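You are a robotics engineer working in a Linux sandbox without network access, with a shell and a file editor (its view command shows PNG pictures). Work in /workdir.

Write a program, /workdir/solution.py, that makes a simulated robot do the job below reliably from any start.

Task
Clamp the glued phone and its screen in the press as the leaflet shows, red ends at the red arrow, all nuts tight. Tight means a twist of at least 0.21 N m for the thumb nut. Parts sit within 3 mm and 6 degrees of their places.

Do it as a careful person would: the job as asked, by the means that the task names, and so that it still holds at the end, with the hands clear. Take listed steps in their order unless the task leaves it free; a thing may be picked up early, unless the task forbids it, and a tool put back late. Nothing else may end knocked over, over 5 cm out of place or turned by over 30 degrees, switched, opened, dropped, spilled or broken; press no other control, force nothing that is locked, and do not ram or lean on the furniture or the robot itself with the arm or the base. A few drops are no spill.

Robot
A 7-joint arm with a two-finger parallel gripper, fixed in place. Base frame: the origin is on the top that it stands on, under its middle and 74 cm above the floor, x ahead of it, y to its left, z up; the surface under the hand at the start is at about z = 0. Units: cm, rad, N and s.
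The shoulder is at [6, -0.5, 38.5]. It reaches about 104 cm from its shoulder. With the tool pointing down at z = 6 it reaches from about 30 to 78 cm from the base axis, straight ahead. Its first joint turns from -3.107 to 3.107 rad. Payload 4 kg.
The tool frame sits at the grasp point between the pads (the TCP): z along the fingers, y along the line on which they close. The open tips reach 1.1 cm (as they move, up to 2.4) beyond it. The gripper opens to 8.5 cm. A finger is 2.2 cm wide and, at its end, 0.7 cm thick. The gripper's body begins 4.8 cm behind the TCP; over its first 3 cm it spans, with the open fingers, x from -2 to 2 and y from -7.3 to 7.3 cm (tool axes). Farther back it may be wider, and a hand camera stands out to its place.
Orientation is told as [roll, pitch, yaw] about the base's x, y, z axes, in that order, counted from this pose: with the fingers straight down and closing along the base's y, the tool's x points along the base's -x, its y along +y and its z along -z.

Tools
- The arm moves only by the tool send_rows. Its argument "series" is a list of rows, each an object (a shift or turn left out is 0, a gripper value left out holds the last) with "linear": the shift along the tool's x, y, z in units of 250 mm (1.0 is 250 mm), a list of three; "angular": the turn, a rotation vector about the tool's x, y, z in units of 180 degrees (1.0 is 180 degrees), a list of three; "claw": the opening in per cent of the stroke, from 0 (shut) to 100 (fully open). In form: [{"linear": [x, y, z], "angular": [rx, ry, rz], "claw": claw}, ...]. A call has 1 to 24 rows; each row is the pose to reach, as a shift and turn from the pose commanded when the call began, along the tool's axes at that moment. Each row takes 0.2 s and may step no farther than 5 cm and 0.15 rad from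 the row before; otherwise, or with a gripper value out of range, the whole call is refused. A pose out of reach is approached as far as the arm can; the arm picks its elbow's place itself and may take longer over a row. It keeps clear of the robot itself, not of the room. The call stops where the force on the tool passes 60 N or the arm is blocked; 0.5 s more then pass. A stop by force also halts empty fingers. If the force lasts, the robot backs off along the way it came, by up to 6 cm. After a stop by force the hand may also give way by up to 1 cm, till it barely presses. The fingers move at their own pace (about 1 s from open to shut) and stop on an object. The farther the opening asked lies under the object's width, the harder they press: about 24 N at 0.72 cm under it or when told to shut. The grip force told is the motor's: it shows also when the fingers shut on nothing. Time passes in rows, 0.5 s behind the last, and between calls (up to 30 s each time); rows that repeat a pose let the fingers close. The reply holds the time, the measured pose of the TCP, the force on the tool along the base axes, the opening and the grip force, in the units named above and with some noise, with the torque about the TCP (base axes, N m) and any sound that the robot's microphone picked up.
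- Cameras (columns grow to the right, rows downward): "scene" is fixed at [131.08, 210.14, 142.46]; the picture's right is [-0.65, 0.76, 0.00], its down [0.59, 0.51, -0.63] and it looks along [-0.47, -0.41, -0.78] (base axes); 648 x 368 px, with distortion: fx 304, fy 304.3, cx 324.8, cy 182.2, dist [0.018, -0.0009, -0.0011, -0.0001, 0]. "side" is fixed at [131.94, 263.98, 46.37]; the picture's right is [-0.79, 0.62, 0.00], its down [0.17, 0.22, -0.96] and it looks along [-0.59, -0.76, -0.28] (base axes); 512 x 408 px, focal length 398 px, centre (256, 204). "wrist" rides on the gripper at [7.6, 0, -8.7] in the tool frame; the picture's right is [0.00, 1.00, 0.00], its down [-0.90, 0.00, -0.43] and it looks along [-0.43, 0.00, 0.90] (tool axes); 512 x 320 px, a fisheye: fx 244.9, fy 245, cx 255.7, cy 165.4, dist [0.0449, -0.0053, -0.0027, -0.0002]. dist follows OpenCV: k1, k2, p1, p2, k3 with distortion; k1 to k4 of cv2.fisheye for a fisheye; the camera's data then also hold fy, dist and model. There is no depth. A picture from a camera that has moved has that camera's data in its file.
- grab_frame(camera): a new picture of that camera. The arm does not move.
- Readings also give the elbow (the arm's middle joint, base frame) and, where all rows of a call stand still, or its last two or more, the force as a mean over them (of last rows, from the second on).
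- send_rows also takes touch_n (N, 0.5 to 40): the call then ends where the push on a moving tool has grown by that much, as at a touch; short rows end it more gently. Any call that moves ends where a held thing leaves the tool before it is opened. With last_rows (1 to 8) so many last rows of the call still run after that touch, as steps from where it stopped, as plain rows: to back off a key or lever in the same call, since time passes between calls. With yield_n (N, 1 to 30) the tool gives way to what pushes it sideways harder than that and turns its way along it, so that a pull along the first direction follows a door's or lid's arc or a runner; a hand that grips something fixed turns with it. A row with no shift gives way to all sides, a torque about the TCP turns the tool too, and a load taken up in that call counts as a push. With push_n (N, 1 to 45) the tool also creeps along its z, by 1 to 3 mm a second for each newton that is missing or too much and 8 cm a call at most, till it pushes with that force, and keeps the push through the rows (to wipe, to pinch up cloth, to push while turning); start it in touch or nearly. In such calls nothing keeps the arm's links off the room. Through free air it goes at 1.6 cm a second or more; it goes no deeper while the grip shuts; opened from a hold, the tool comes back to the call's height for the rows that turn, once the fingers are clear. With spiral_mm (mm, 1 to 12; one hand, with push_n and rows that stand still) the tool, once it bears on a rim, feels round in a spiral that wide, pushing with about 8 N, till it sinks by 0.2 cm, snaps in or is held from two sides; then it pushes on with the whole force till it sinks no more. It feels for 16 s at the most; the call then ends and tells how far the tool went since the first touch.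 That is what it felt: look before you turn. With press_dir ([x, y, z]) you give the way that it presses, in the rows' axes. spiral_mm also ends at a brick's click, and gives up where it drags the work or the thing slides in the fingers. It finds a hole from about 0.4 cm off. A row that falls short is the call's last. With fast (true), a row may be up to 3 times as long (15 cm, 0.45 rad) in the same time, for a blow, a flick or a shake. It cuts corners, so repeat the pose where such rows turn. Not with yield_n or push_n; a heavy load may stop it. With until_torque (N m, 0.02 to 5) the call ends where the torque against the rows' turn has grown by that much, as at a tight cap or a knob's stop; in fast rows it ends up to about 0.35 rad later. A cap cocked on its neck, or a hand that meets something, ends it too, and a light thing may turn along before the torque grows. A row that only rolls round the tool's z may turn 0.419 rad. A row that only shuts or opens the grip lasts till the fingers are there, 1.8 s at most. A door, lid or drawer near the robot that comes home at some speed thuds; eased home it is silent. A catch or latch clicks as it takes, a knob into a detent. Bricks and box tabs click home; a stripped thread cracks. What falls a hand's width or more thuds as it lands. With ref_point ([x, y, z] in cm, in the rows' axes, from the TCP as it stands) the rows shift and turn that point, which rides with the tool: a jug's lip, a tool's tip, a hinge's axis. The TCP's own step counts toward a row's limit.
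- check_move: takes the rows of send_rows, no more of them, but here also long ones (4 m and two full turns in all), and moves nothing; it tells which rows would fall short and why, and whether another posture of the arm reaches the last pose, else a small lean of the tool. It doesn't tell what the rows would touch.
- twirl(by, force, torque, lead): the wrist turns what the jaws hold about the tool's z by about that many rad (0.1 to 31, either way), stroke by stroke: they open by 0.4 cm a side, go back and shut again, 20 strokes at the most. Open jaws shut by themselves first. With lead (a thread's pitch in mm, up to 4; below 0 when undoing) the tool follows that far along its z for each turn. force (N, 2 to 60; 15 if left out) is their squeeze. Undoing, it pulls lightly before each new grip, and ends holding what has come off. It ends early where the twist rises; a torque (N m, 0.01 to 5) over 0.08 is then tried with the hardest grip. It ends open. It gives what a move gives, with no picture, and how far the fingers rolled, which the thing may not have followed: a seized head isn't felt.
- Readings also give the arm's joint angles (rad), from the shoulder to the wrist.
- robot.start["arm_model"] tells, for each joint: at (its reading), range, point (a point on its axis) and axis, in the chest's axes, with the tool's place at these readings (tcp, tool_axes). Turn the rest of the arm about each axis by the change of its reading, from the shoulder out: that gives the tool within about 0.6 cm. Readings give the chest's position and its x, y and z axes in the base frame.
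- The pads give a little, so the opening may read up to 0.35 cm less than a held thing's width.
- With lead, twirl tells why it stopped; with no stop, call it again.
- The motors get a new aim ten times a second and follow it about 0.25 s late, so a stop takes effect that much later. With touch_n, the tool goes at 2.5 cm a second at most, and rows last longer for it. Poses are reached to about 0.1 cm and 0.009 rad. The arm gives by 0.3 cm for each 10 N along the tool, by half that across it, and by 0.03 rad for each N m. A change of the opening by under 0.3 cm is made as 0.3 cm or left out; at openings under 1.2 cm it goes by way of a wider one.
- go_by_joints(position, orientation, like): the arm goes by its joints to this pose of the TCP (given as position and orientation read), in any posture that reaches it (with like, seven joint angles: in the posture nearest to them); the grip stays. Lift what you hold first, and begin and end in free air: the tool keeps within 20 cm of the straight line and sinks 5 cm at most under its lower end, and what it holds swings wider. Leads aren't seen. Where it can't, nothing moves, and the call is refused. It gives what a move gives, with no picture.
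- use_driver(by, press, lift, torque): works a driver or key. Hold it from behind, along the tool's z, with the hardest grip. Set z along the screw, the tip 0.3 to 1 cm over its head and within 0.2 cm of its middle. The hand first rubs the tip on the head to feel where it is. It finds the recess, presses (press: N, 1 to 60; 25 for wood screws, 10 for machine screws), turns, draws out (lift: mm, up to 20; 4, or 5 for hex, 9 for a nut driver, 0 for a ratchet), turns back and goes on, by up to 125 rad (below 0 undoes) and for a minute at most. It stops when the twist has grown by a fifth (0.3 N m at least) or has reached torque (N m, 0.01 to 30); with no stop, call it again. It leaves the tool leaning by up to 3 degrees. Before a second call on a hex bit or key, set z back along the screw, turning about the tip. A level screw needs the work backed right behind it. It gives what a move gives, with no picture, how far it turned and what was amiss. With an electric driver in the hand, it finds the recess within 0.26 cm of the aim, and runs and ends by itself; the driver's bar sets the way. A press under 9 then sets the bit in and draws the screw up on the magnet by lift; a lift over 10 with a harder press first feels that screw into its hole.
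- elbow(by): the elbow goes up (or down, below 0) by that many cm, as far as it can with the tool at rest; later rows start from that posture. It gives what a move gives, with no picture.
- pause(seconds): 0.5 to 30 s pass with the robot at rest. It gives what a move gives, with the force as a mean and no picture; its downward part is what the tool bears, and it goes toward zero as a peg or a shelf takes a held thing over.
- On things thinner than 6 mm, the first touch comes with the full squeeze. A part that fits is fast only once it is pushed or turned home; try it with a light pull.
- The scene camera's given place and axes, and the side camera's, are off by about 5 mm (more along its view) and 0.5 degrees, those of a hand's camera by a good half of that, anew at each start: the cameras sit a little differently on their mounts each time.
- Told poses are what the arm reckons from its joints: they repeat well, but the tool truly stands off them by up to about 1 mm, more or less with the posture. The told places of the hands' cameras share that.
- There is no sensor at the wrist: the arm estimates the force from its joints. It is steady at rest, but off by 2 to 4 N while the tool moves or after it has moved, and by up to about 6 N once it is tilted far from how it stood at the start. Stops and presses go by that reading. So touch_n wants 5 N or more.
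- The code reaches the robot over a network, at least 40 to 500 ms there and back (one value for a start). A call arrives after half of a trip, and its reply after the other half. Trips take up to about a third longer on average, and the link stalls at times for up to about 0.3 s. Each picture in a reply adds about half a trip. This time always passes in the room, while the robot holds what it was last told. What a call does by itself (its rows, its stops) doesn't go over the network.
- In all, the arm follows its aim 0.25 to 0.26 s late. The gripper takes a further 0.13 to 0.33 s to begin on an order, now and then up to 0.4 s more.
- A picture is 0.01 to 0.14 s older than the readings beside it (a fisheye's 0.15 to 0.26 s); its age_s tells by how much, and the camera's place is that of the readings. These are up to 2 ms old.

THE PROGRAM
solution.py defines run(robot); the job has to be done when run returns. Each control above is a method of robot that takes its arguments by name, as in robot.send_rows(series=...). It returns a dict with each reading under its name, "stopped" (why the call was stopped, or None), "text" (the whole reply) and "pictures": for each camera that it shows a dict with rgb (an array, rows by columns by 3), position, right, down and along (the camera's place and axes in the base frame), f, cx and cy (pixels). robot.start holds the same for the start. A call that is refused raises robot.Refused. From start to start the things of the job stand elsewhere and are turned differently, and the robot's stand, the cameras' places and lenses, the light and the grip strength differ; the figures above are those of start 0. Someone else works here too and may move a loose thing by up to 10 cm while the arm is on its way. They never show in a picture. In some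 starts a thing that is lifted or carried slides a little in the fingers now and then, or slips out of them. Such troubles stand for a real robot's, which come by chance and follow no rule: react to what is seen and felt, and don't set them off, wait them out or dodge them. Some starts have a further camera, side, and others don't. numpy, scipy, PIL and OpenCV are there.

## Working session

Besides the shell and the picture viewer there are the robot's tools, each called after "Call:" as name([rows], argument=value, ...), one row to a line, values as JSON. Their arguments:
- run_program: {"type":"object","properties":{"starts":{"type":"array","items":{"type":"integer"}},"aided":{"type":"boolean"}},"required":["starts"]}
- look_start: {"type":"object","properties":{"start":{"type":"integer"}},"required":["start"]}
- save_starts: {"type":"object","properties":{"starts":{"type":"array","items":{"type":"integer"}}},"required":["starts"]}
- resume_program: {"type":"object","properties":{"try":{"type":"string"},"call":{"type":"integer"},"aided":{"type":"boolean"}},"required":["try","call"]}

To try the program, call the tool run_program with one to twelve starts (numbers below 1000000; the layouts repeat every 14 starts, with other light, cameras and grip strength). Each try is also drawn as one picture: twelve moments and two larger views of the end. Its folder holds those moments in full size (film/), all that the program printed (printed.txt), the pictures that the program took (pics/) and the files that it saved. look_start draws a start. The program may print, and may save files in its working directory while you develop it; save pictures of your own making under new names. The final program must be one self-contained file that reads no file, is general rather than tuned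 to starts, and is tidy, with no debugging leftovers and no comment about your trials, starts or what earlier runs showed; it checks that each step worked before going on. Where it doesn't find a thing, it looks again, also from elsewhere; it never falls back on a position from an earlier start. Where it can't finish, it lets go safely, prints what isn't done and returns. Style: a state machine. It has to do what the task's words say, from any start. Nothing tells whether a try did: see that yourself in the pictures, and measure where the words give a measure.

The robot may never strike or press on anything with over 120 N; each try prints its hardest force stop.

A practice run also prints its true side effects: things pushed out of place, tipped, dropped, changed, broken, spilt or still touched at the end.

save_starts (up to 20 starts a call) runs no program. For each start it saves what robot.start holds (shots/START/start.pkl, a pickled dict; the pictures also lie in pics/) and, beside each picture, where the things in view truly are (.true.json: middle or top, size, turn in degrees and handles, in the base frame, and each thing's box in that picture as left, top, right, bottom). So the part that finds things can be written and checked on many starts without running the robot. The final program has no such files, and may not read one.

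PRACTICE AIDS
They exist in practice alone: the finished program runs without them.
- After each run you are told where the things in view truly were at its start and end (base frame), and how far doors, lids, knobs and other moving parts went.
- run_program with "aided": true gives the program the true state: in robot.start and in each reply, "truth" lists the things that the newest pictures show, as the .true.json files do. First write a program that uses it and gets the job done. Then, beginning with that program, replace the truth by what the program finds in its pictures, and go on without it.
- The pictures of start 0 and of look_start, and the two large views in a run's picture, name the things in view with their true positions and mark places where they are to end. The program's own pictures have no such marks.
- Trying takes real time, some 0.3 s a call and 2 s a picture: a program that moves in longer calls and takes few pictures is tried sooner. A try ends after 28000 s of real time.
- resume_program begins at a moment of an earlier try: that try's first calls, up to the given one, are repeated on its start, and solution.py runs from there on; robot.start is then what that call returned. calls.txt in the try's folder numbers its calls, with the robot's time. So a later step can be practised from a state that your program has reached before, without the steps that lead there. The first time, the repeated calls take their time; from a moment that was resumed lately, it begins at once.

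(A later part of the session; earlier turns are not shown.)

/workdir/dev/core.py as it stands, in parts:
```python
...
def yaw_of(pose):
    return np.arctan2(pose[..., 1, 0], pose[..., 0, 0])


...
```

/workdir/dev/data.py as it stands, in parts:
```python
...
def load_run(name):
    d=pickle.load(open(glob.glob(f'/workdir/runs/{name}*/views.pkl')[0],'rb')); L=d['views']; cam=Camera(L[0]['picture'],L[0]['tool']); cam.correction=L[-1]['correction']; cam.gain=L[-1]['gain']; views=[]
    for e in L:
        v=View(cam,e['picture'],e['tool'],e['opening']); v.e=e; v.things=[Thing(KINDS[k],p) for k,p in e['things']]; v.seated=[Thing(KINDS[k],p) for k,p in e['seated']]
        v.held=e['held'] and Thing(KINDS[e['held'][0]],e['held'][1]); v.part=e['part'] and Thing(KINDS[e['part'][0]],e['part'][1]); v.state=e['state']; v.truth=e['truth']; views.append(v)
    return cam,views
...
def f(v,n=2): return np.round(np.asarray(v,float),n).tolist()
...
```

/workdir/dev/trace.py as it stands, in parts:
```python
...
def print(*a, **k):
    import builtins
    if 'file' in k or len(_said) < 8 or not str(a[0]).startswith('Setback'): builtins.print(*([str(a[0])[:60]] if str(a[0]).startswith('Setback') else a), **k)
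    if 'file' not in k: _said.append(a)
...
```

View /workdir/runs/019_start20/film.png

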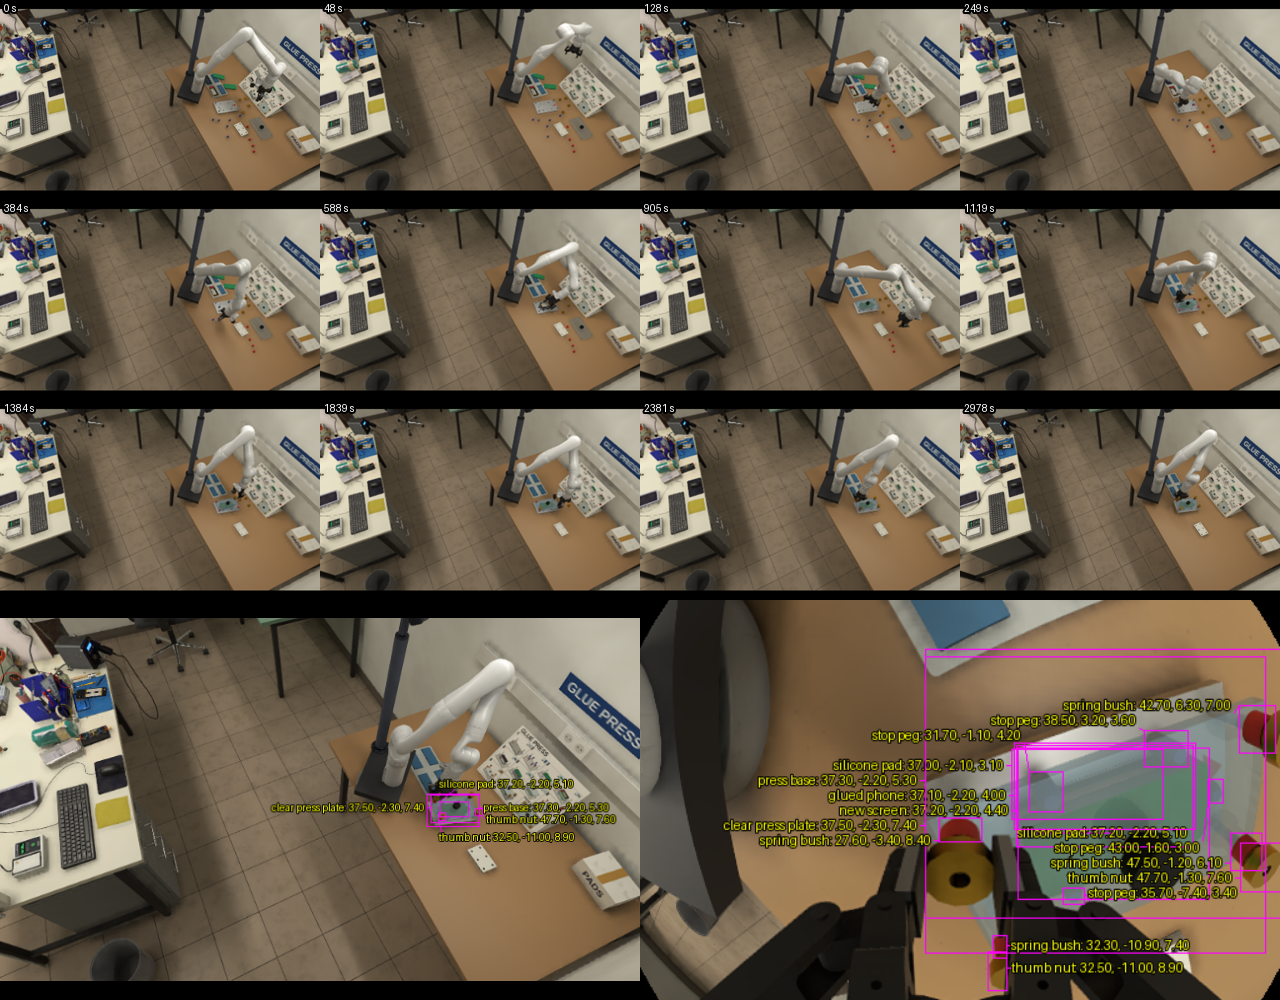

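```bash
cd /workdir && cat > tw <<'EOF'
#!/bin/sh
# tw RUN [from]: twirls with joints
sed -n "/${2:-.}/,\$p" /workdir/runs/$1*/log.txt | grep -E "twirl|move cost|^(REACH|UNSCREW|AFTER|TIGHTEN|FINISH)" | sed -e "s/'by': //; s/'force': 20, 'torque'://; s/, 'lead': -*1.25//; s/12.566370614359172/4pi/; s/the twist at the wrist rose to the torque asked for/FIRM/; s/the arm has no room for the strokes/NOROOM/; s/, /,/g; s/twirl //; s/ t [0-9]* \[[^]]*\] F \[[^]]*\]//" | cut -c1-170
EOF
chmod +x tw; ./tw 019_start20 "CHOOSE #695" | head -16; echo; ./tw 019_start18 "SEAT.*nut left 4" | head -70
```

```text
  move cost 2.0 at [57.7,7.2,2.7] lean 6 q [0.1,0.8,0.0,1.6,-0.2,0.8,1.7] 
  move cost 1.8 at [27.4,-3.1,10.2] lean 5 q [-0.9,0.9,-1.1,2.5,1.3,0.8,1.7] 
  #723 {4pi, 0.15} op 4.51  12.566 5 [0.1,0.4,-0.05] [-0.014,-0.1,2.92] [-0.27,0.65,-0.13,2.51,0.6,0.1,-0.66]
  #727 {4pi, 0.15} op 3.01 NOROOM 4.084 7 [0.19,0.09,0.13] [-0.072,0.04,-1.363] [0.03,0.65,0.26,2.53,-1.26,0.17,-3.06]
  #731 {4pi, 0.15} op 3.04 NOROOM 0.052 5 [-0.09,-0.09,0.14] [-0.075,0.028,-1.442] [0.16,0.67,0.43,2.54,-1.36,0.27,-3.02]
  #735 {4pi, 0.15} op 2.85 NOROOM 0.367 6 [0.01,0.13,-0.14] [-0.072,0.037,-1.335] [0.21,0.69,0.5,2.54,-1.39,0.32,-2.87]
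  #739 {4pi, 0.15} op 2.82 NOROOM 0.035 5 [-0.11,0.08,-0.14] [-0.068,0.038,-1.335] [0.2,0.69,0.5,2.54,-1.41,0.32,-2.85]
UNSCREW #742  left 0 (2652s)
  #743 {-6.283185307179586, 0.4} op 4.22  -6.283 3 [-0.21,0.12,0.09] [0.077,-0.039,1.81] [-0.17,0.64,-0.02,2.52,0.13,0.06,-1.3]
  #748 {4pi, 0.15} op 4.19  9.128 7 [0.02,0.31,0.17] [-0.077,0.03,-1.45] [0.11,0.67,0.36,2.54,-1.35,0.23,-3.05]
  #752 {4pi, 0.15} op 2.82 NOROOM 2.88 7 [0.15,0.04,0.13] [-0.073,0.033,-1.445] [0.06,0.66,0.3,2.54,-1.35,0.2,-3.04]
  #756 {4pi, 0.15} op 2.85 NOROOM 0.052 5 [0.2,0.24,0.19] [-0.079,0.028,-1.48] [0.2,0.69,0.49,2.54,-1.37,0.31,-3.04]
  #760 {4pi, 0.15} op 2.85 NOROOM 0.035 5 [0.15,0.14,0.17] [-0.078,0.023,-1.48] [0.23,0.7,0.53,2.54,-1.39,0.34,-3.02]
  #764 {4pi, 0.15} op 2.85 NOROOM 0.035 5 [0.12,0.01,0.19] [-0.079,0.028,-1.48] [0.24,0.7,0.56,2.54,-1.39,0.36,-3.01]
UNSCREW #767  left 0 (3106s)
  #768 {-6.283185307179586, 0.4} op 4.22  -6.283 3 [0.29,0.14,0.02] [0.099,-0.025,1.658] [-0.09,0.65,0.07,2.51,-0.44,0.1,-0.88]

  #630 {4pi, 0.15} op 4.54  12.566 6 [-0.02,-0.26,0.05] [-0.001,-0.026,1.965] [1.06,0.73,0.39,2.08,-0.69,0.45,-1.31]
  #634 {4pi, 0.15} op 4.54  12.566 6 [-0.12,-0.39,0.01] [-0.002,-0.023,1.958] [1.04,0.73,0.35,2.08,-0.64,0.43,-1.36]
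  #638 {4pi, 0.15} op 4.46  12.566 6 [-0.16,-0.02,-0.05] [0.0,-0.032,1.948] [1.01,0.75,0.32,2.08,-0.65,0.41,-1.36]
  move cost 0.7 at [23.2,46.8,2.6] lean 0 q [1.2,0.8,-0.0,1.7,0.0,0.7,-2.3] 
  move cost 0.6 at [29.4,8.5,10.3] lean 1 q [-0.4,0.9,-1.1,2.5,1.4,0.8,-1.4] 
  #667 {4pi, 0.15} op 0.0 the grip shut on nothing 4.363 2 [-0.04,0.01,0.03] [-0.009,-0.012,-0.824] [-0.26,0.84,-0.89,2.48,1.5,0.64,0.4]
AFTER_SETBACK #669 nut left 2 (1323s) the nut does not show on its post
REACH_NUT #683 nut left 2 (1337s)
  move cost 1.5 at [29.4,8.4,10.2] lean 0 q [-0.4,0.8,-1.2,2.5,1.3,0.8,2.3] 
  #690 {4pi, 0.15} op 4.39  12.566 5 [-0.27,-0.04,0.0] [0.0,0.0,-2.22] [-0.15,0.8,-0.69,2.5,1.62,0.47,-1.07]
  move cost 0.2 at [34.1,42.0,2.6] lean 0 q [1.0,0.8,-0.0,1.6,0.0,0.7,0.6] 
  move cost 0.2 at [40.2,22.7,10.2] lean 0 q [0.2,0.8,-0.6,2.0,0.8,0.6,1.5] 
  #721 {4pi, 0.15} op 4.21  12.566 5 [-0.22,-0.28,-0.03] [0.009,0.01,2.756] [0.73,0.74,0.2,1.99,-0.28,0.43,-0.71]
  #725 {4pi, 0.15} op 4.21  12.566 6 [-0.1,-0.22,0.03] [-0.012,0.003,2.757] [0.7,0.74,0.16,2.0,-0.28,0.41,-0.7]
  #729 {4pi, 0.15} op 4.21  12.566 6 [0.07,0.05,-0.02] [-0.016,-0.003,2.746] [0.68,0.74,0.14,2.0,-0.28,0.4,-0.71]
  move cost 2.5 at [28.0,37.2,2.8] lean 8 q [1.1,0.7,-0.0,1.7,0.1,0.8,0.4] 
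  move cost 2.5 at [22.1,14.0,10.3] lean 9 q [0.3,0.7,-0.7,2.5,1.1,0.5,-0.6] 
  #757 {4pi, 0.15} op 4.21  12.566 5 [-0.13,-0.13,0.02] [0.01,0.147,1.444] [1.12,0.65,0.4,2.51,-0.81,0.21,-1.66]
  #761 {4pi, 0.15} op 4.28  8.203 7 [-0.11,-0.12,0.06] [-0.145,-0.026,-0.283] [1.29,0.74,0.63,2.53,-1.26,0.33,-2.93]
  #765 {4pi, 0.15} op 4.36  8.535 6 [0.03,-0.02,0.12] [-0.138,-0.028,-0.332] [1.15,0.7,0.45,2.53,-1.18,0.21,-3.07]
  #769 {4pi, 0.15} op 4.32 FIRM 8.604 7 [-0.12,-0.03,0.03] [-0.141,0.035,0.073] [1.14,0.7,0.43,2.52,-1.11,0.21,-2.74]
  move cost 2.5 at [22.1,14.0,10.3] lean 9 q [0.3,0.7,-0.7,2.5,1.1,0.5,-0.6] 
TIGHTEN #772  left 0 (2434s)
  move cost 2.5 at [22.1,14.0,10.3] lean 9 q [0.3,0.7,-0.7,2.5,1.1,0.5,-0.6] 
REACH_NUT #772  left 0 (2434s)
  move cost 0.2 at [33.0,28.2,9.4] lean 0 q [1.3,0.7,0.7,2.1,-0.8,0.6,-2.0] 
  #778 {4pi, 0.4} op 4.46 FIRM 2.862 3 [0.02,-0.01,0.01] [0.0,-0.005,2.073] [1.04,0.75,0.34,2.07,-0.61,0.42,-1.3]
  move cost 0.2 at [33.0,28.2,9.4] lean 0 q [1.3,0.7,0.7,2.1,-0.8,0.6,-2.0] 
REACH_NUT #781  left 0 (2504s)
  move cost 0.4 at [29.3,8.4,9.3] lean 0 q [-0.4,0.9,-1.1,2.5,1.4,0.8,-1.9] 
  #790 {4pi, 0.4} op 4.43  12.566 5 [0.12,-0.11,0.06] [0.0,-0.002,3.019] [-0.16,0.82,-0.7,2.49,1.63,0.49,-2.13]
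  #794 {4pi, 0.4} op 4.36  12.566 5 [-0.25,-0.05,0.07] [-0.007,-0.002,3.015] [-0.1,0.76,-0.6,2.5,1.63,0.39,-2.12]
  #798 {4pi, 0.4} op 4.39  12.566 5 [-0.15,-0.22,-0.01] [0.004,-0.002,3.002] [-0.11,0.78,-0.63,2.49,1.61,0.43,-2.12]
  #802 {4pi, 0.4} op 4.18  12.566 5 [0.06,-0.15,0.07] [0.012,0.007,2.997] [-0.2,0.88,-0.79,2.49,1.66,0.6,-2.2]
AFTER_SETBACK #804  left 0 (3046s) the nut does not show on its post
REACH_NUT #817  left 0 (3058s)
  move cost 0.4 at [29.4,8.4,9.0] lean 0 q [-0.4,0.9,-1.1,2.5,1.4,0.8,-1.4] 
  #823 {4pi, 0.4} op 4.43  12.566 5 [-0.08,-0.11,0.08] [0.005,-0.002,-2.753] [-0.18,0.83,-0.74,2.49,1.62,0.52,-1.62]
  #827 {4pi, 0.4} op 4.43 FIRM 0.96 2 [-0.26,-0.14,0.03] [0.003,-0.002,-2.86] [-0.17,0.82,-0.73,2.49,1.6,0.51,-1.7]
  move cost 0.4 at [29.4,8.4,9.0] lean 0 q [-0.4,0.9,-1.1,2.5,1.4,0.8,-1.4] 
REACH_NUT #830  left 0 (3242s)
  move cost 0.2 at [40.2,22.8,9.3] lean 0 q [1.0,0.7,0.6,2.0,-0.7,0.7,-2.1] 
  #839 {4pi, 0.4} op 4.46 FIRM 4.189 5 [-0.12,-0.14,0.05] [0.002,-0.009,2.773] [0.66,0.76,0.12,1.98,-0.22,0.42,-0.75]
  move cost 0.2 at [40.2,22.8,9.3] lean 0 q [1.0,0.7,0.6,2.0,-0.7,0.7,-2.1] 
REACH_NUT #842  left 0 (3360s)
  move cost 2.0 at [22.2,13.9,9.4] lean 6 q [-0.1,0.9,-1.1,2.5,1.2,0.8,-1.4] 
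  #850 {4pi, 0.4} op 4.46 FIRM 0.785 2 [-0.16,0.03,0.06] [-0.011,-0.106,-2.396] [0.08,0.92,-0.89,2.49,1.46,0.66,-1.49]
  move cost 2.0 at [22.2,13.9,9.4] lean 6 q [-0.1,0.9,-1.1,2.5,1.2,0.8,-1.4] 
TIGHTEN #853  left 0 (3404s)
  move cost 2.0 at [22.2,13.9,9.4] lean 6 q [-0.1,0.9,-1.1,2.5,1.2,0.8,-1.4] 
REACH_NUT #853  left 0 (3404s)
  move cost 0.2 at [33.0,28.1,9.3] lean 0 q [1.3,0.7,0.7,2.1,-0.8,0.6,-2.0] 
  #862 {4pi, 0.4} op 4.28 FIRM 1.955 3 [-0.02,0.04,0.09] [-0.005,0.002,2.829] [0.92,0.74,0.16,2.07,-0.31,0.36,-0.82]
  move cost 0.2 at [33.0,28.1,9.3] lean 0 q [1.3,0.7,0.7,2.1,-0.8,0.6,-2.0] 
REACH_NUT #865  left 0 (3480s)
  move cost 0.4 at [29.3,8.4,9.4] lean 0 q [-0.4,0.9,-1.1,2.5,1.4,0.8,-1.9] 
  #874 {4pi, 0.4} op 4.54 FIRM 0.192 2 [-0.12,-0.1,0.03] [0.002,-0.002,-0.639] [-0.26,0.89,-0.86,2.49,1.61,0.63,0.5]
  move cost 0.4 at [29.3,8.4,9.4] lean 0 q [-0.4,0.9,-1.1,2.5,1.4,0.8,-1.9] 
REACH_NUT #877  left 0 (3535s)
  move cost 0.2 at [40.3,22.8,9.4] lean 0 q [1.0,0.7,0.6,2.0,-0.7,0.7,-2.1] 
  #886 {4pi, 0.4} op 4.46 FIRM 0.384 2 [0.0,-0.01,0.09] [-0.002,0.0,0.419] [1.04,0.85,0.67,2.0,-0.92,0.62,-2.46]
  move cost 0.2 at [40.3,22.8,9.4] lean 0 q [1.0,0.7,0.6,2.0,-0.7,0.7,-2.1] 
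REACH_NUT #889  left 0 (3577s)
  move cost 2.0 at [22.2,14.0,9.5] lean 6 q [-0.1,0.9,-1.1,2.5,1.2,0.8,-1.4] 
  #898 {4pi, 0.4} op 4.25  10.315 7 [0.03,-0.02,-0.06] [-0.101,0.055,-0.386] [1.03,0.71,0.44,2.52,-1.3,0.29,-2.88]
  #902 {4pi, 0.4} op 4.28 FIRM 3.194 5 [-0.28,-0.04,-0.04] [0.093,-0.033,2.536] [0.7,0.67,0.01,2.52,-0.34,0.05,-0.95]
  move cost 2.0 at [22.2,14.0,9.5] lean 6 q [-0.1,0.9,-1.1,2.5,1.2,0.8,-1.4] 
TIGHTEN #905  left 0 (3812s)
  move cost 2.0 at [22.2,14.0,9.5] lean 6 q [-0.1,0.9,-1.1,2.5,1.2,0.8,-1.4] 
REACH_NUT #905  left 0 (3812s)
```

```bash
cd /workdir && ./lg 019_start41 "CHOOSE.*plate" | cut -c1-260 | head -40; echo; ./lg 019_start25 "CHOOSE.*nut left 2" "CHOOSE #683" | cut -c1-230 | head -50
```

```text
CHOOSE #337 plate left 9 (598s)
  move cost 2.5 at [97.1,-3.1,4.4] lean 37 q [0,1.3,0,0.7,0,0.5,0] 
TAKE #337 plate left 9 (598s)
  #338  {'claw': 60} t 629 [56.62,-27.23,11.99] F [1,0,1] op 5.12 
  fit plate v82x1 s=0.99 d=[0.02,0.04,-0.23] r=[-1,1.1,0] z=-0.08 err [-0.06,0.02,-0.08] yaw -0.1 tilt 0.4/0
  fit plate v82x1 s=1.00 d=[-0.02,0.01,0] r=[0,0,0] z=-0.00 err [-0.08,0.01,0] yaw -0.0 tilt 0.0/0
  fit plate v82x1 s=1.00 d=[0.02,-0.01,-0.08] r=[-0.4,0.3,0] z=-0.08 err [-0.06,0.02,-0.08] yaw -0.1 tilt 0.4/0
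  fit plate v82x1 s=1.00 d=[-0.01,0,0] r=[0,0,0] z=-0.00 err [-0.08,0.01,0] yaw -0.0 tilt 0.0/0
  #343  {t10} t 641 [95.76,-2.99,8.38] F [1,0,2] op 5.12 
  fit plate v83x1 s=1.00 d=[-0.01,0.03,-0.07] r=[-0.4,0.1,-0.1] z=-0.07 err [-0.08,0.06,-0.07] yaw -0.2 tilt 0.4/0
  fit plate v83x1 s=1.00 d=[-0.01,0.01,0] r=[-0.1,0,0.1] z=-0.00 err [-0.09,0.05,0] yaw -0.1 tilt 0.1/0
  fit plate v83x2 s=1.00 d=[0.01,-0.02,-0.1] r=[-0.4,0.1,0] z=-0.11 err [-0.08,0.04,-0.11] yaw -0.1 tilt 0.5/0
  fit plate v83x2 s=1.00 d=[-0.01,0,-0.01] r=[0,0,0] z=-0.01 err [-0.09,0.04,-0.01] yaw -0.1 tilt 0.1/0
  #346  {t10} t 644 [96.7,-2.96,5.86] F [0,1,2] op 5.12 
  #347  {t8} t 646 [97.08,-2.94,4.22] F [2,1,1] op 5.12 
  #348  {'claw': 26} t 648 [96.98,-2.95,4.1] F [0,1,0] op 3.2 
  #349   t 651 [93.94,-3.04,15.63] F [2,0,1] op 3.2 
  #350   t 652 [93.35,-3,13.88] F [-1,-1,-1] op 3.2 
AFTER_SETBACK #350 plate left 9 (612s) the arm fell short
RECOVER #350 plate left 9 (612s)
  #351   t 653 [93.52,-3.1,14.77] F [1,1,-2] op 3.2 
PARK #351 plate left 9 (612s)
AFTER_SETBACK #351 plate left 9 (612s) there is no place to set the plate down
RECOVER #351 plate left 9 (612s)
PARK #351 plate left 9 (612s)
AFTER_SETBACK #351 plate left 9 (612s) there is no place to set the plate down
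RECOVER #351 plate left 9 (612s)
PARK #351 plate left 9 (612s)
AFTER_SETBACK #351 plate left 9 (612s) there is no place to set the plate down
RECOVER #351 plate left 9 (612s)
PARK #351 plate left 9 (612s)
AFTER_SETBACK #351 plate left 9 (612s) there is no place to set the plate down
GIVE_UP #351 plate left 9 (612s)
PARK #351 plate left 9 (612s)
  #352  {t6} t 659 [93.61,-3.1,8] F [0,0,-3] op 3.2 
  #353  {t6} t 663 [93.52,-3.06,4.1] F [0,-1,-1] op 3.2 stopped in row 15: TOUCH
  #354  {'claw': 48} t 664 [93.52,-3.05,4.11] F [1,0,1] op 4.12 
  #355   t 667 [93.51,-3.1,14.79] F [0,0,0] op 4.12 

CHOOSE #627 nut left 2 (1652s)
  move cost 0.0 at [62.3,14.7,2.6] lean 0 q [0.3,0.9,0,1.3,0,0.9,2.1] 
TAKE #627 nut left 2 (1659s)
  #628  {'claw': 58} t 1502 [45.67,6.15,12.36] F [0,1,-2] op 4.91 
  fit nut v147x1 s=0.87 d=[0.02,0.06,0] r=[0,0,0.1] z=-0.01 
  fit nut v147x1 s=0.87 d=[0,0,0] r=[0,0,0.2] z=-0.02 
  #633  {t10} t 1516 [62.38,14.78,7.03] F [-1,-1,0] op 4.91 
  fit nut v148x1 s=0.97 d=[0.02,0.03,0] r=[0,0,1.1] z=-0.02 err [-0.14,0.05,-0.07] yaw 0.0 tilt 0.0/0
  fit nut v148x2 s=0.94 d=[0,-0.01,-0.01] r=[0,0,1.7] z=-0.02 err [-0.15,0.04,-0.07] yaw 0.0 tilt 0.0/0
  #636  {t10} t 1519 [62.33,14.78,4.26] F [-1,-2,0] op 4.91 
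  #637  {t8} t 1520 [62.58,14.99,3.12] F [-2,0,6] op 5.08 
  #638  {t8} t 1522 [62.58,14.99,3.07] F [0,3,12] op 5.16 
AFTER_SETBACK #638 nut left 2 (1675s) the fingers met something
RECOVER #638 nut left 2 (1675s)
  #639  {'claw': 58} t 1523 [62.56,14.96,3.08] F [-1,3,11] op 5.16 
  #640   t 1526 [62.09,14.34,12.62] F [-1,-1,0] op 4.91 
  #641   t 1526 [62.27,14.66,13.49] F [-1,-2,-2] op 4.91 
CHOOSE #641 nut left 2 (1680s)
EXAMINE #641 nut left 2 (1680s)
  things []
  missing {} walls 2
CHOOSE #651 nut left 2 (1695s)
  move cost 0.0 at [62.3,14.7,2.6] lean 0 q [0.3,0.9,0,1.3,0,0.9,-1] 
TAKE #651 nut left 2 (1701s)
  #652  {'claw': 58} t 1558 [62.47,15.55,16.05] F [-1,-1,-1] op 4.91 
  fit nut v152x1 s=0.78 d=[0.01,-0.03,0] r=[0,0,0.3] z=-0.01 err [-0.15,0.02,-0.06] yaw 0.0 tilt 0.0/0
  fit nut v152x1 s=0.78 d=[0,0,0] r=[0,0,0.4] z=-0.01 err [-0.15,0.02,-0.06] yaw 0.0 tilt 0.0/0
  #657  {t10} t 1571 [62.4,14.71,7.01] F [0,-2,-1] op 4.91 
  fit nut v153x1 s=0.77 d=[0.05,0,0] r=[0,0,-0.4] z=-0.01 err [-0.1,0.02,-0.06] yaw 0.0 tilt 0.0/0
  fit nut v153x2 s=0.77 d=[-0.01,0,-0.01] r=[0,0,-0.1] z=-0.02 err [-0.11,0.02,-0.07] yaw 0.0 tilt 0.0/0
  #660  {t10} t 1574 [62.38,14.71,4.22] F [1,-2,-2] op 4.91 
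  #661  {t8} t 1576 [62.59,14.95,3.15] F [0,0,6] op 5.05 
  #662  {t8} t 1577 [62.68,15.03,3.06] F [2,2,11] op 5.16 
AFTER_SETBACK #662 nut left 2 (1716s) the arm fell short
RECOVER #662 nut left 2 (1716s)
  #663  {'claw': 58} t 1578 [62.67,15.02,3.06] F [2,2,11] op 5.16 
  #664   t 1581 [62.01,14.41,12.64] F [2,-2,-3] op 4.91 
  #665   t 1582 [62.27,14.82,13.48] F [1,-1,-3] op 4.91 
CHOOSE #665 nut left 2 (1719s)
EXAMINE #665 nut left 2 (1719s)
  things []
  missing {} walls 2
CHOOSE #674 nut left 2 (1728s)
  move cost 4.0 at [62.4,14.7,2.7] lean 4 q [0.2,1,0,1.2,0,1,-0.4] 
TAKE #674 nut left 2 (1735s)
  #675  {'claw': 58} t 1605 [62.48,15.7,16.04] F [0,-1,1] op 4.91 
  fit nut v157x1 s=1.00 d=[0.02,0.02,0] r=[0,0,0.3] z=-0.02 err [-0.13,0.06,-0.07] yaw 0.0 tilt 0.0/0
  fit nut v157x1 s=1.00 d=[0,0,0] r=[0,0,0.4] z=-0.02 err [-0.13,0.06,-0.07] yaw 0.0 tilt 0.0/0
  #679  {t10} t 1615 [62.57,14.72,7.06] F [0,0,0] op 4.91 
  fit nut v158x1 s=0.74 d=[0,-0.03,0] r=[0,0,0.3] z=-0.02 err [-0.13,0.03,-0.07] yaw 0.0 tilt 0.0/0
```

```bash
cd /workdir && ./lg 019_start22 "CHOOSE.*phone" "AFTER_SETBACK #343" | cut -c1-210 | head -70; cat tmp/f.py
```

```text
CHOOSE #265 phone left 12 (524s)
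  move cost 0.6 at [6,24.4,4.6] lean 12 q [0.8,0.9,-1.1,2.2,0.9,1,2.1] pull [0,8,0]
DRAG #265 phone left 12 (604s)
  #266  {'claw': 0} t 535 [30.78,28.33,12.07] F [1,0,-2] op 0.0 
  fit phone v62x1 s=0.94 d=[0.08,0.03,-0.19] r=[1.9,0.1,0.2] z=1.17 err [0.02,-0.1,-0.08] yaw 0.8 tilt 0.9/0
  fit phone v62x1 s=0.94 d=[0,-0.01,-0.01] r=[0,0,-0.1] z=1.22 err [0.01,-0.11,-0.03] yaw 0.7 tilt 0.0/0
  fit phone v62x1 s=0.94 d=[0,0.01,-0.06] r=[0.8,0.4,0.1] z=1.16 err [0.01,-0.1,-0.09] yaw 0.8 tilt 0.9/0
  fit phone v62x1 s=0.94 d=[0,-0.02,-0.01] r=[0,0,-0.1] z=1.22 err [0.01,-0.11,-0.03] yaw 0.7 tilt 0.0/0
  #272  {t10} t 551 [6.03,24.49,5.54] F [1,-2,3] op 0.0 
  #273  {t5} t 554 [6.04,24.4,4.47] F [1,-1,3] op 0.0 stopped in row 10: TOUCH
  #274  {'push_n': 7} t 555 [6.04,24.41,4.46] F [2,-1,5] op 0.0 
  #275  {'push_n': 7} t 560 [6.04,32.39,3.72] F [2,-3,7] op 0.0 
  #276   t 561 [6,32.38,4.51] F [2,0,-2] op 0.0 
  #277   t 564 [5.86,33.65,15.6] F [0,-1,-2] op 0.0 
CHOOSE #277 phone left 12 (634s)
  move cost 0.6 at [6,24.4,4.6] lean 12 q [0.8,0.9,-1.1,2.2,0.9,1,2.1] pull [0,8,0]
EXAMINE #277 phone left 12 (634s)
  things [('phone',[6.3,30,1.4],10,'err [0.01,-0.12,-0.05] yaw 0.0 tilt 10.4/11')]
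  missing {'screen': 1} walls 2
CHOOSE #288 phone left 12 (651s)
  move cost 0.7 at [6.2,30.3,3.2] lean 15 q [1.3,0.8,-0.7,2.1,0.8,0.9,0.6] 
TAKE #288 phone left 12 (652s)
  #289  {'claw': 91} t 597 [4.99,33.34,15.98] F [2,0,0] op 7.73 
  fit phone v66x1 s=0.93 d=[0.03,0,-0.04] r=[-0.2,0.7,0] z=0.97 err [0.05,-0.12,-0.08] yaw -0.0 tilt 10.6/11
  fit phone v66x1 s=0.80 d=[-0.03,0.11,0] r=[0,0,0.2] z=1.23 err [0.01,-0.08,0.18] yaw 0.2 tilt 0.0/11
  fit phone v66x1 s=0.93 d=[0,0,0] r=[-0.1,0,0] z=0.97 err [0.05,-0.12,-0.09] yaw -0.0 tilt 10.7/11
  fit phone v66x1 s=0.80 d=[-0.03,0.11,0] r=[0,0,0.3] z=1.23 err [0.01,-0.08,0.18] yaw 0.2 tilt 0.0/11
  #293  {t10} t 604 [5.85,30.79,7.47] F [0,0,0] op 7.75 
  fit phone v67x1 s=0.90 d=[-0.01,0.06,0.12] r=[-0.1,-0.1,-0.1] z=1.09 err [0.04,-0.07,0.04] yaw -0.1 tilt 10.8/11
  fit phone v67x1 s=0.68 d=[-0.01,0.07,0.01] r=[0,0,0.3] z=1.24 err [0.02,-0.06,0.19] yaw 0.2 tilt 0.0/11
  fit phone v67x2 s=0.89 d=[-0.02,-0.01,0.03] r=[0,0,0.1] z=1.12 err [0.02,-0.08,0.06] yaw 0.0 tilt 10.8/11
  fit phone v67x2 s=0.72 d=[0.02,0.06,0] r=[0,0,0.1] z=1.23 err [0.02,-0.08,0.18] yaw 0.2 tilt 0.0/11
  #296  {t10} t 607 [6.05,30.53,4.93] F [1,1,3] op 7.73 
  #297  {t8} t 609 [6.32,30.52,3.4] F [0,-1,7] op 7.84 
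  #298  {'claw': 57} t 611 [6.35,30.53,3.6] F [0,2,6] op 5.13 
AFTER_SETBACK #298 phone left 12 (663s) the fingers missed the phone
RECOVER #298 phone left 12 (663s)
  #299  {'claw': 91} t 613 [6.33,30.48,3.64] F [-1,-2,0] op 7.75 
  #300   t 616 [5.29,31.24,13.75] F [0,-1,-2] op 7.75 
CHOOSE #300 phone left 12 (666s)
EXAMINE #300 phone left 12 (666s)
  things [('phone',[6.1,27.9,1.4],11,'err [0.09,-0.07,-0.02] yaw -0.2 tilt 10.7/11')]
  missing {'screen': 1} walls 2
CHOOSE #310 phone left 12 (680s)
  move cost 7.6 at [4.2,28.5,3.3] lean 37 q [1.5,1.1,-0.9,1.9,1,1.5,0] 
TAKE #310 phone left 12 (682s)
  #311  {'claw': 91} t 644 [5.13,30.82,15.99] F [0,1,2] op 7.75 
  fit phone v71x1 s=0.87 d=[-0.02,0.04,0.09] r=[0.6,0.7,-0.1] z=1.13 err [0.07,-0.03,0.07] yaw -0.3 tilt 10.2/11
  fit phone v71x1 s=0.83 d=[0.16,-0.02,0.01] r=[0,0,0.1] z=1.03 err [0.22,-0.06,-0.02] yaw -0.1 tilt 8.6/11
  fit phone v71x1 s=0.86 d=[-0.14,0.02,0.08] r=[-1.5,1,-0.2] z=1.11 err [0.09,-0.03,0.06] yaw -0.3 tilt 10.3/11
  fit phone v71x1 s=0.82 d=[0.14,-0.02,0.01] r=[0,0,0.2] z=1.03 err [0.22,-0.06,-0.02] yaw -0.1 tilt 8.6/11
  #316  {t10} t 653 [3.04,28.99,7.49] F [-2,0,2] op 7.75 
  fit phone v72x1 s=0.79 d=[-0.16,0.06,0.11] r=[-1.9,1.3,-0.2] z=1.14 err [0.07,0.01,0.08] yaw -0.3 tilt 10.7/11
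  fit phone v72x1 s=0.71 d=[0.23,-0.03,0.03] r=[0,0,0.1] z=1.05 err [0.3,-0.04,0] yaw -0.2 tilt 8.7/11
  fit phone v72x2 s=0.81 d=[-0.26,0.03,0.12] r=[-1.7,1.2,-0.1] z=1.17 err [0.04,0,0.12] yaw -0.3 tilt 10.6/11
  fit phone v72x2 s=0.76 d=[0.18,-0.04,0.04] r=[0,0,0.1] z=1.07 err [0.21,-0.05,0.01] yaw -0.2 tilt 8.6/11
  #319  {t10} t 657 [3.79,28.6,4.88] F [-1,-2,2] op 7.75 
  #320  {t8} t 659 [4.28,28.58,3.54] F [-2,0,7] op 7.84 
  #321  {'claw': 57} t 662 [4.35,28.67,4.18] F [-2,-6,11] op 4.37 stopped in row 2: the held thing left the tool
AFTER_SETBACK #321 phone left 12 (696s) stopped in row 2: the held thing left the tool
RECOVER #321 phone left 12 (696s)
  #322  {'claw': 91} t 664 [4.35,28.66,4.15] F [-1,-1,2] op 7.75 
  #323   t 667 [1.09,29.98,13.38] F [0,-2,0] op 7.75 
CHOOSE #323 phone left 12 (698s)
EXAMINE #323 phone left 12 (698s)
  things [('screen',[-11.9,32.6,1.2],6,'err [0.05,-0.15,0.17] yaw 0.4 tilt 5.8/10')]
  missing {} walls 2
CHOOSE #333 phone left 12 (711s)
  move cost 3.2 at [6.6,29,3] lean 9 q [0.8,0.9,-1.1,2.2,1,0.9,0.5] 
TAKE #333 phone left 12 (714s)
from data import *
cam,views=load_run(sys.argv[1]); ids=eval(sys.argv[2]); z=float(sys.argv[3]) if len(sys.argv)>3 else 1.5; ims=[]
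for i in ids:
    v=views[i]; nxt=views[min(i+1,len(views)-1)]; items=[]
    if v.held: items=[(v.held.kind.outlines,v.tool@(nxt.held or v.held).pose)]
    elif v.state=='take': items=[(v.part.kind.outlines,v.part.pose)]
    im=draw(v,items if len(sys.argv)<5 else [],z); cv2.putText(im,f'{i} {v.state}',(5,20),0,.6,(255,255,0),2); ims.append(im)
sheet(ims,int(1600//(512*z)))
```

```bash
cd /workdir && ./py tmp/f.py 019_start25 "[147,148]" 1.5 && cp tmp/a.png tmp/b.png && ./py tmp/f.py 019_start22 "[62,63,66,67]" 1.5
```

```text
(no output)
```

View /workdir/tmp/b.png

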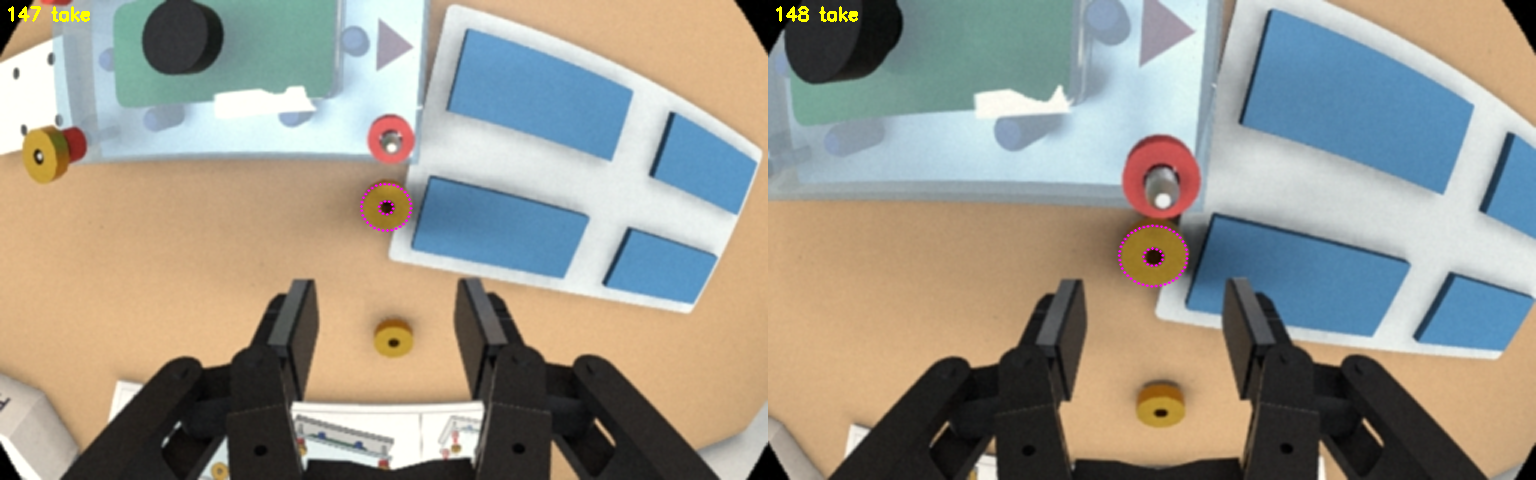

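View /workdir/tmp/a.png

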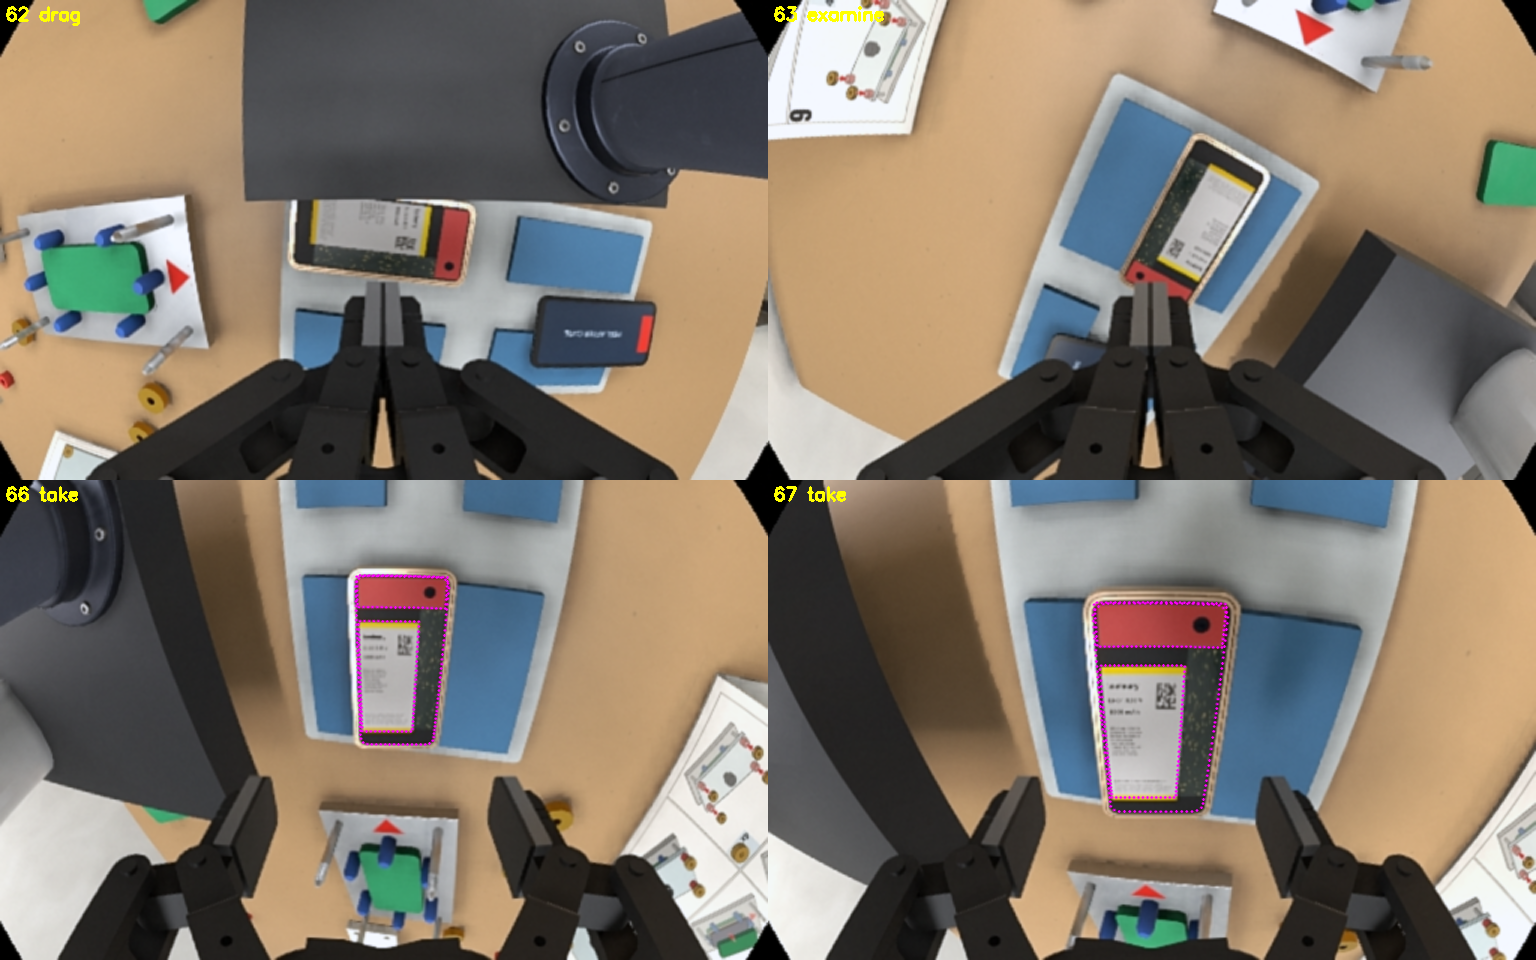

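```bash
cd /workdir && cat dev/data.py | head -60; cat > tmp/h.py <<'EOF'
from data import *
for run in sys.argv[1:]:
    cam,views=load_run(run); last=None; print(run)
    for i,v in enumerate(views):
        th=[(n,p) for n,p in v.e['things'] if n in('tray','rack','leaflet','carton')]
        s=str([(n,f(p[:3,3],1),round(np.degrees(yaw_of(p)))) for n,p in th if n in ('tray','rack')])
        if s!=last: print(i,v.state,s)
        last=s
    seen={}
    for v in views:
        for t in v.truth or []:
            if t['name'] in('stacking board','stop stand'): seen[t['name']]=(t['centre'],t['yaw'],t.get('size'))
    print(seen)
EOF
./py tmp/h.py 019_start25 019_start22 | cut -c1-200 | awk 'NR<8 || /start|{/'
```

```text
import sys,os,pickle,glob,numpy as np,cv2
sys.path.insert(0,'/workdir/dev')
from core import *
def load_survey(path):
    log=pickle.load(open(path,'rb')); cam=Camera(log[0]['picture'],log[0]['tool'])
    views=[View(cam,e['picture'],e['tool'],e['opening']) for e in log]; cam.balance(views[:4])
    truth=[]
    for e in log:
        tr=e.get('truth') or []
        for t in tr:
            if not any(o['name']==t['name'] and np.hypot(*(np.array(o['centre'][:2])-t['centre'][:2]))<1.0 for o in truth): truth.append(t)
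    return cam,views,truth
def sheet(ims,nc,path='/workdir/tmp/a.png'):
    ims=[np.clip(i,0,255).astype(np.uint8) for i in ims]; ims=[np.dstack([i]*3) if i.ndim==2 else i for i in ims]
    h=max(i.shape[0] for i in ims); w=max(i.shape[1] for i in ims)
    ims=[np.pad(i,((0,h-i.shape[0]),(0,w-i.shape[1]),(0,0))) for i in ims]
    while len(ims)%nc: ims.append(np.zeros_like(ims[0]))
    cv2.imwrite(path,np.vstack([np.hstack(ims[k:k+nc]) for k in range(0,len(ims),nc)])[...,::-1])
def load_close(folder,names,opening=8.5):
    views=[];cam=None;truth=[]
    for n in names:
        d=pickle.load(open(f'/workdir/runs/{folder}/{n}.pkl','rb')); p=d['pictures']['wrist']; op=opening
        if os.path.exists(f'/workdir/runs/{folder}/{n}_r.pkl'): op=pickle.load(open(f'/workdir/runs/{folder}/{n}_r.pkl','rb'))['opening']
        if cam is None:
            st=pickle.load(open(f'/workdir/shots/{folder.split("start")[1]}/start.pkl','rb')); T=shift(st['position'])@turn(Rotation.from_euler('xyz',st['orientation']).as_rotvec())@UPRIGHT_TOOL
            cam=Camera(st['pictures']['wrist'],T)
        v=View(cam,p,told_place(p)@invert(cam.mount),op); v.truth=d.get('truth'); views.append(v)
    cam.balance(views)
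    return cam,views
def draw(view,items,zoom=1,centre=None,half=None):
    im=np.clip(view.colours*160,0,255).astype(np.uint8); o=np.zeros(2)
    if centre is not None:
        p=view.pixels(np.array(centre,float)); h=int(245/norm(centre-view.eye[:3,3])*half); o=np.round(p)-h
        im=cv2.warpAffine(im,np.float32([[1,0,-o[0]],[0,1,-o[1]]]),(2*h,2*h)); zoom=zoom/(2*h)
    im=cv2.resize(im,None,fx=zoom,fy=zoom,interpolation=cv2.INTER_CUBIC)
    for outlines,pose in items:
        for ol in outlines:
            for q in view.pixels(ol.moved(pose).trace(view.eye[:3,3])[0]): cv2.circle(im,tuple(((q-o+.5)*zoom*4-2).astype(int).tolist()),3,(255,0,255),-1,cv2.LINE_AA,2)
    return im
def true_pose(t):
    return level(*t['centre'][:2],t['centre'][2]-t['size'][2]/2,math.radians(t['yaw']))
def rectify(view,pose,hx,hy,z,res):
    ax,ay=np.arange(-hx,hx,res)+res/2,np.arange(-hy,hy,res)+res/2
    return np.ascontiguousarray(sample(view.colours,view.pixels(apply(pose,grid(ax,ay,[z])))).reshape(len(ax),-1,3).transpose(1,0,2)[::-1]*160)
KINDS={k.name:k for k in FIXTURES+PARTS}
def load_run(name):
    d=pickle.load(open(glob.glob(f'/workdir/runs/{name}*/views.pkl')[0],'rb')); L=d['views']; cam=Camera(L[0]['picture'],L[0]['tool']); cam.correction=L[-1]['correction']; cam.gain=L[-1]['gain']; views=[]
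    for e in L:
        v=View(cam,e['picture'],e['tool'],e['opening']); v.e=e; v.things=[Thing(KINDS[k],p) for k,p in e['things']]; v.seated=[Thing(KINDS[k],p) for k,p in e['seated']]
        v.held=e['held'] and Thing(KINDS[e['held'][0]],e['held'][1]); v.part=e['part'] and Thing(KINDS[e['part'][0]],e['part'][1]); v.state=e['state']; v.truth=e['truth']; views.append(v)
    return cam,views
def show(v,size=384,half=None):
    if v.held: t=Thing(v.held.kind,v.tool@v.held.pose)
    elif v.state=='take' or not v.seated and v.part: t=v.part
    else: t=[t for t in v.things if t.kind is BASE][0]
    items=[(t.kind.outlines,t.pose)]+[(BASE.outlines,b.pose) for b in v.things if b.kind is BASE and b is not t]
    return draw(v,items,size,t.middle,half or norm(t.kind.body[0].extent)+2)
NAMES = {'base': 'press base', 'peg': 'stop peg', 'pad': 'silicone pad', 'phone': 'glued phone', 'screen': 'new screen', 'plate': 'clear press plate', 'bush': 'spring bush', 'nut': 'thumb nut'}
HT = dict(base=8.2, peg=3.8, pad=1, phone=.7, screen=.25, plate=3.8, bush=1.4, nut=1.5)
def f(v,n=2): return np.round(np.asarray(v,float),n).tolist()
019_start25
0 survey []
8 calibrate [('tray', [80.8, 31.7, -0.0], -145), ('rack', [35.9, 2.1, 0.0], 45)]
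{'stacking board': ([73.3, 26.6, 0.6], -147.0, [29.4, 16.4, 1.2]), 'stop stand': ([36.1, 2.1, 0.8], -135.0, [11.8, 7.3, 1.5])}
019_start22
0 survey []
9 calibrate [('tray', [-1.1, 30.2, 0.0], 173), ('rack', [52.9, 23.9, 0.0], 180)]
{'stacking board': ([-1.8, 35.7, 0.6], 2.0, [29.4, 16.4, 1.2]), 'stop stand': ([53.0, 24.0, 0.8], 0.0, [11.8, 7.3, 1.5])}
```

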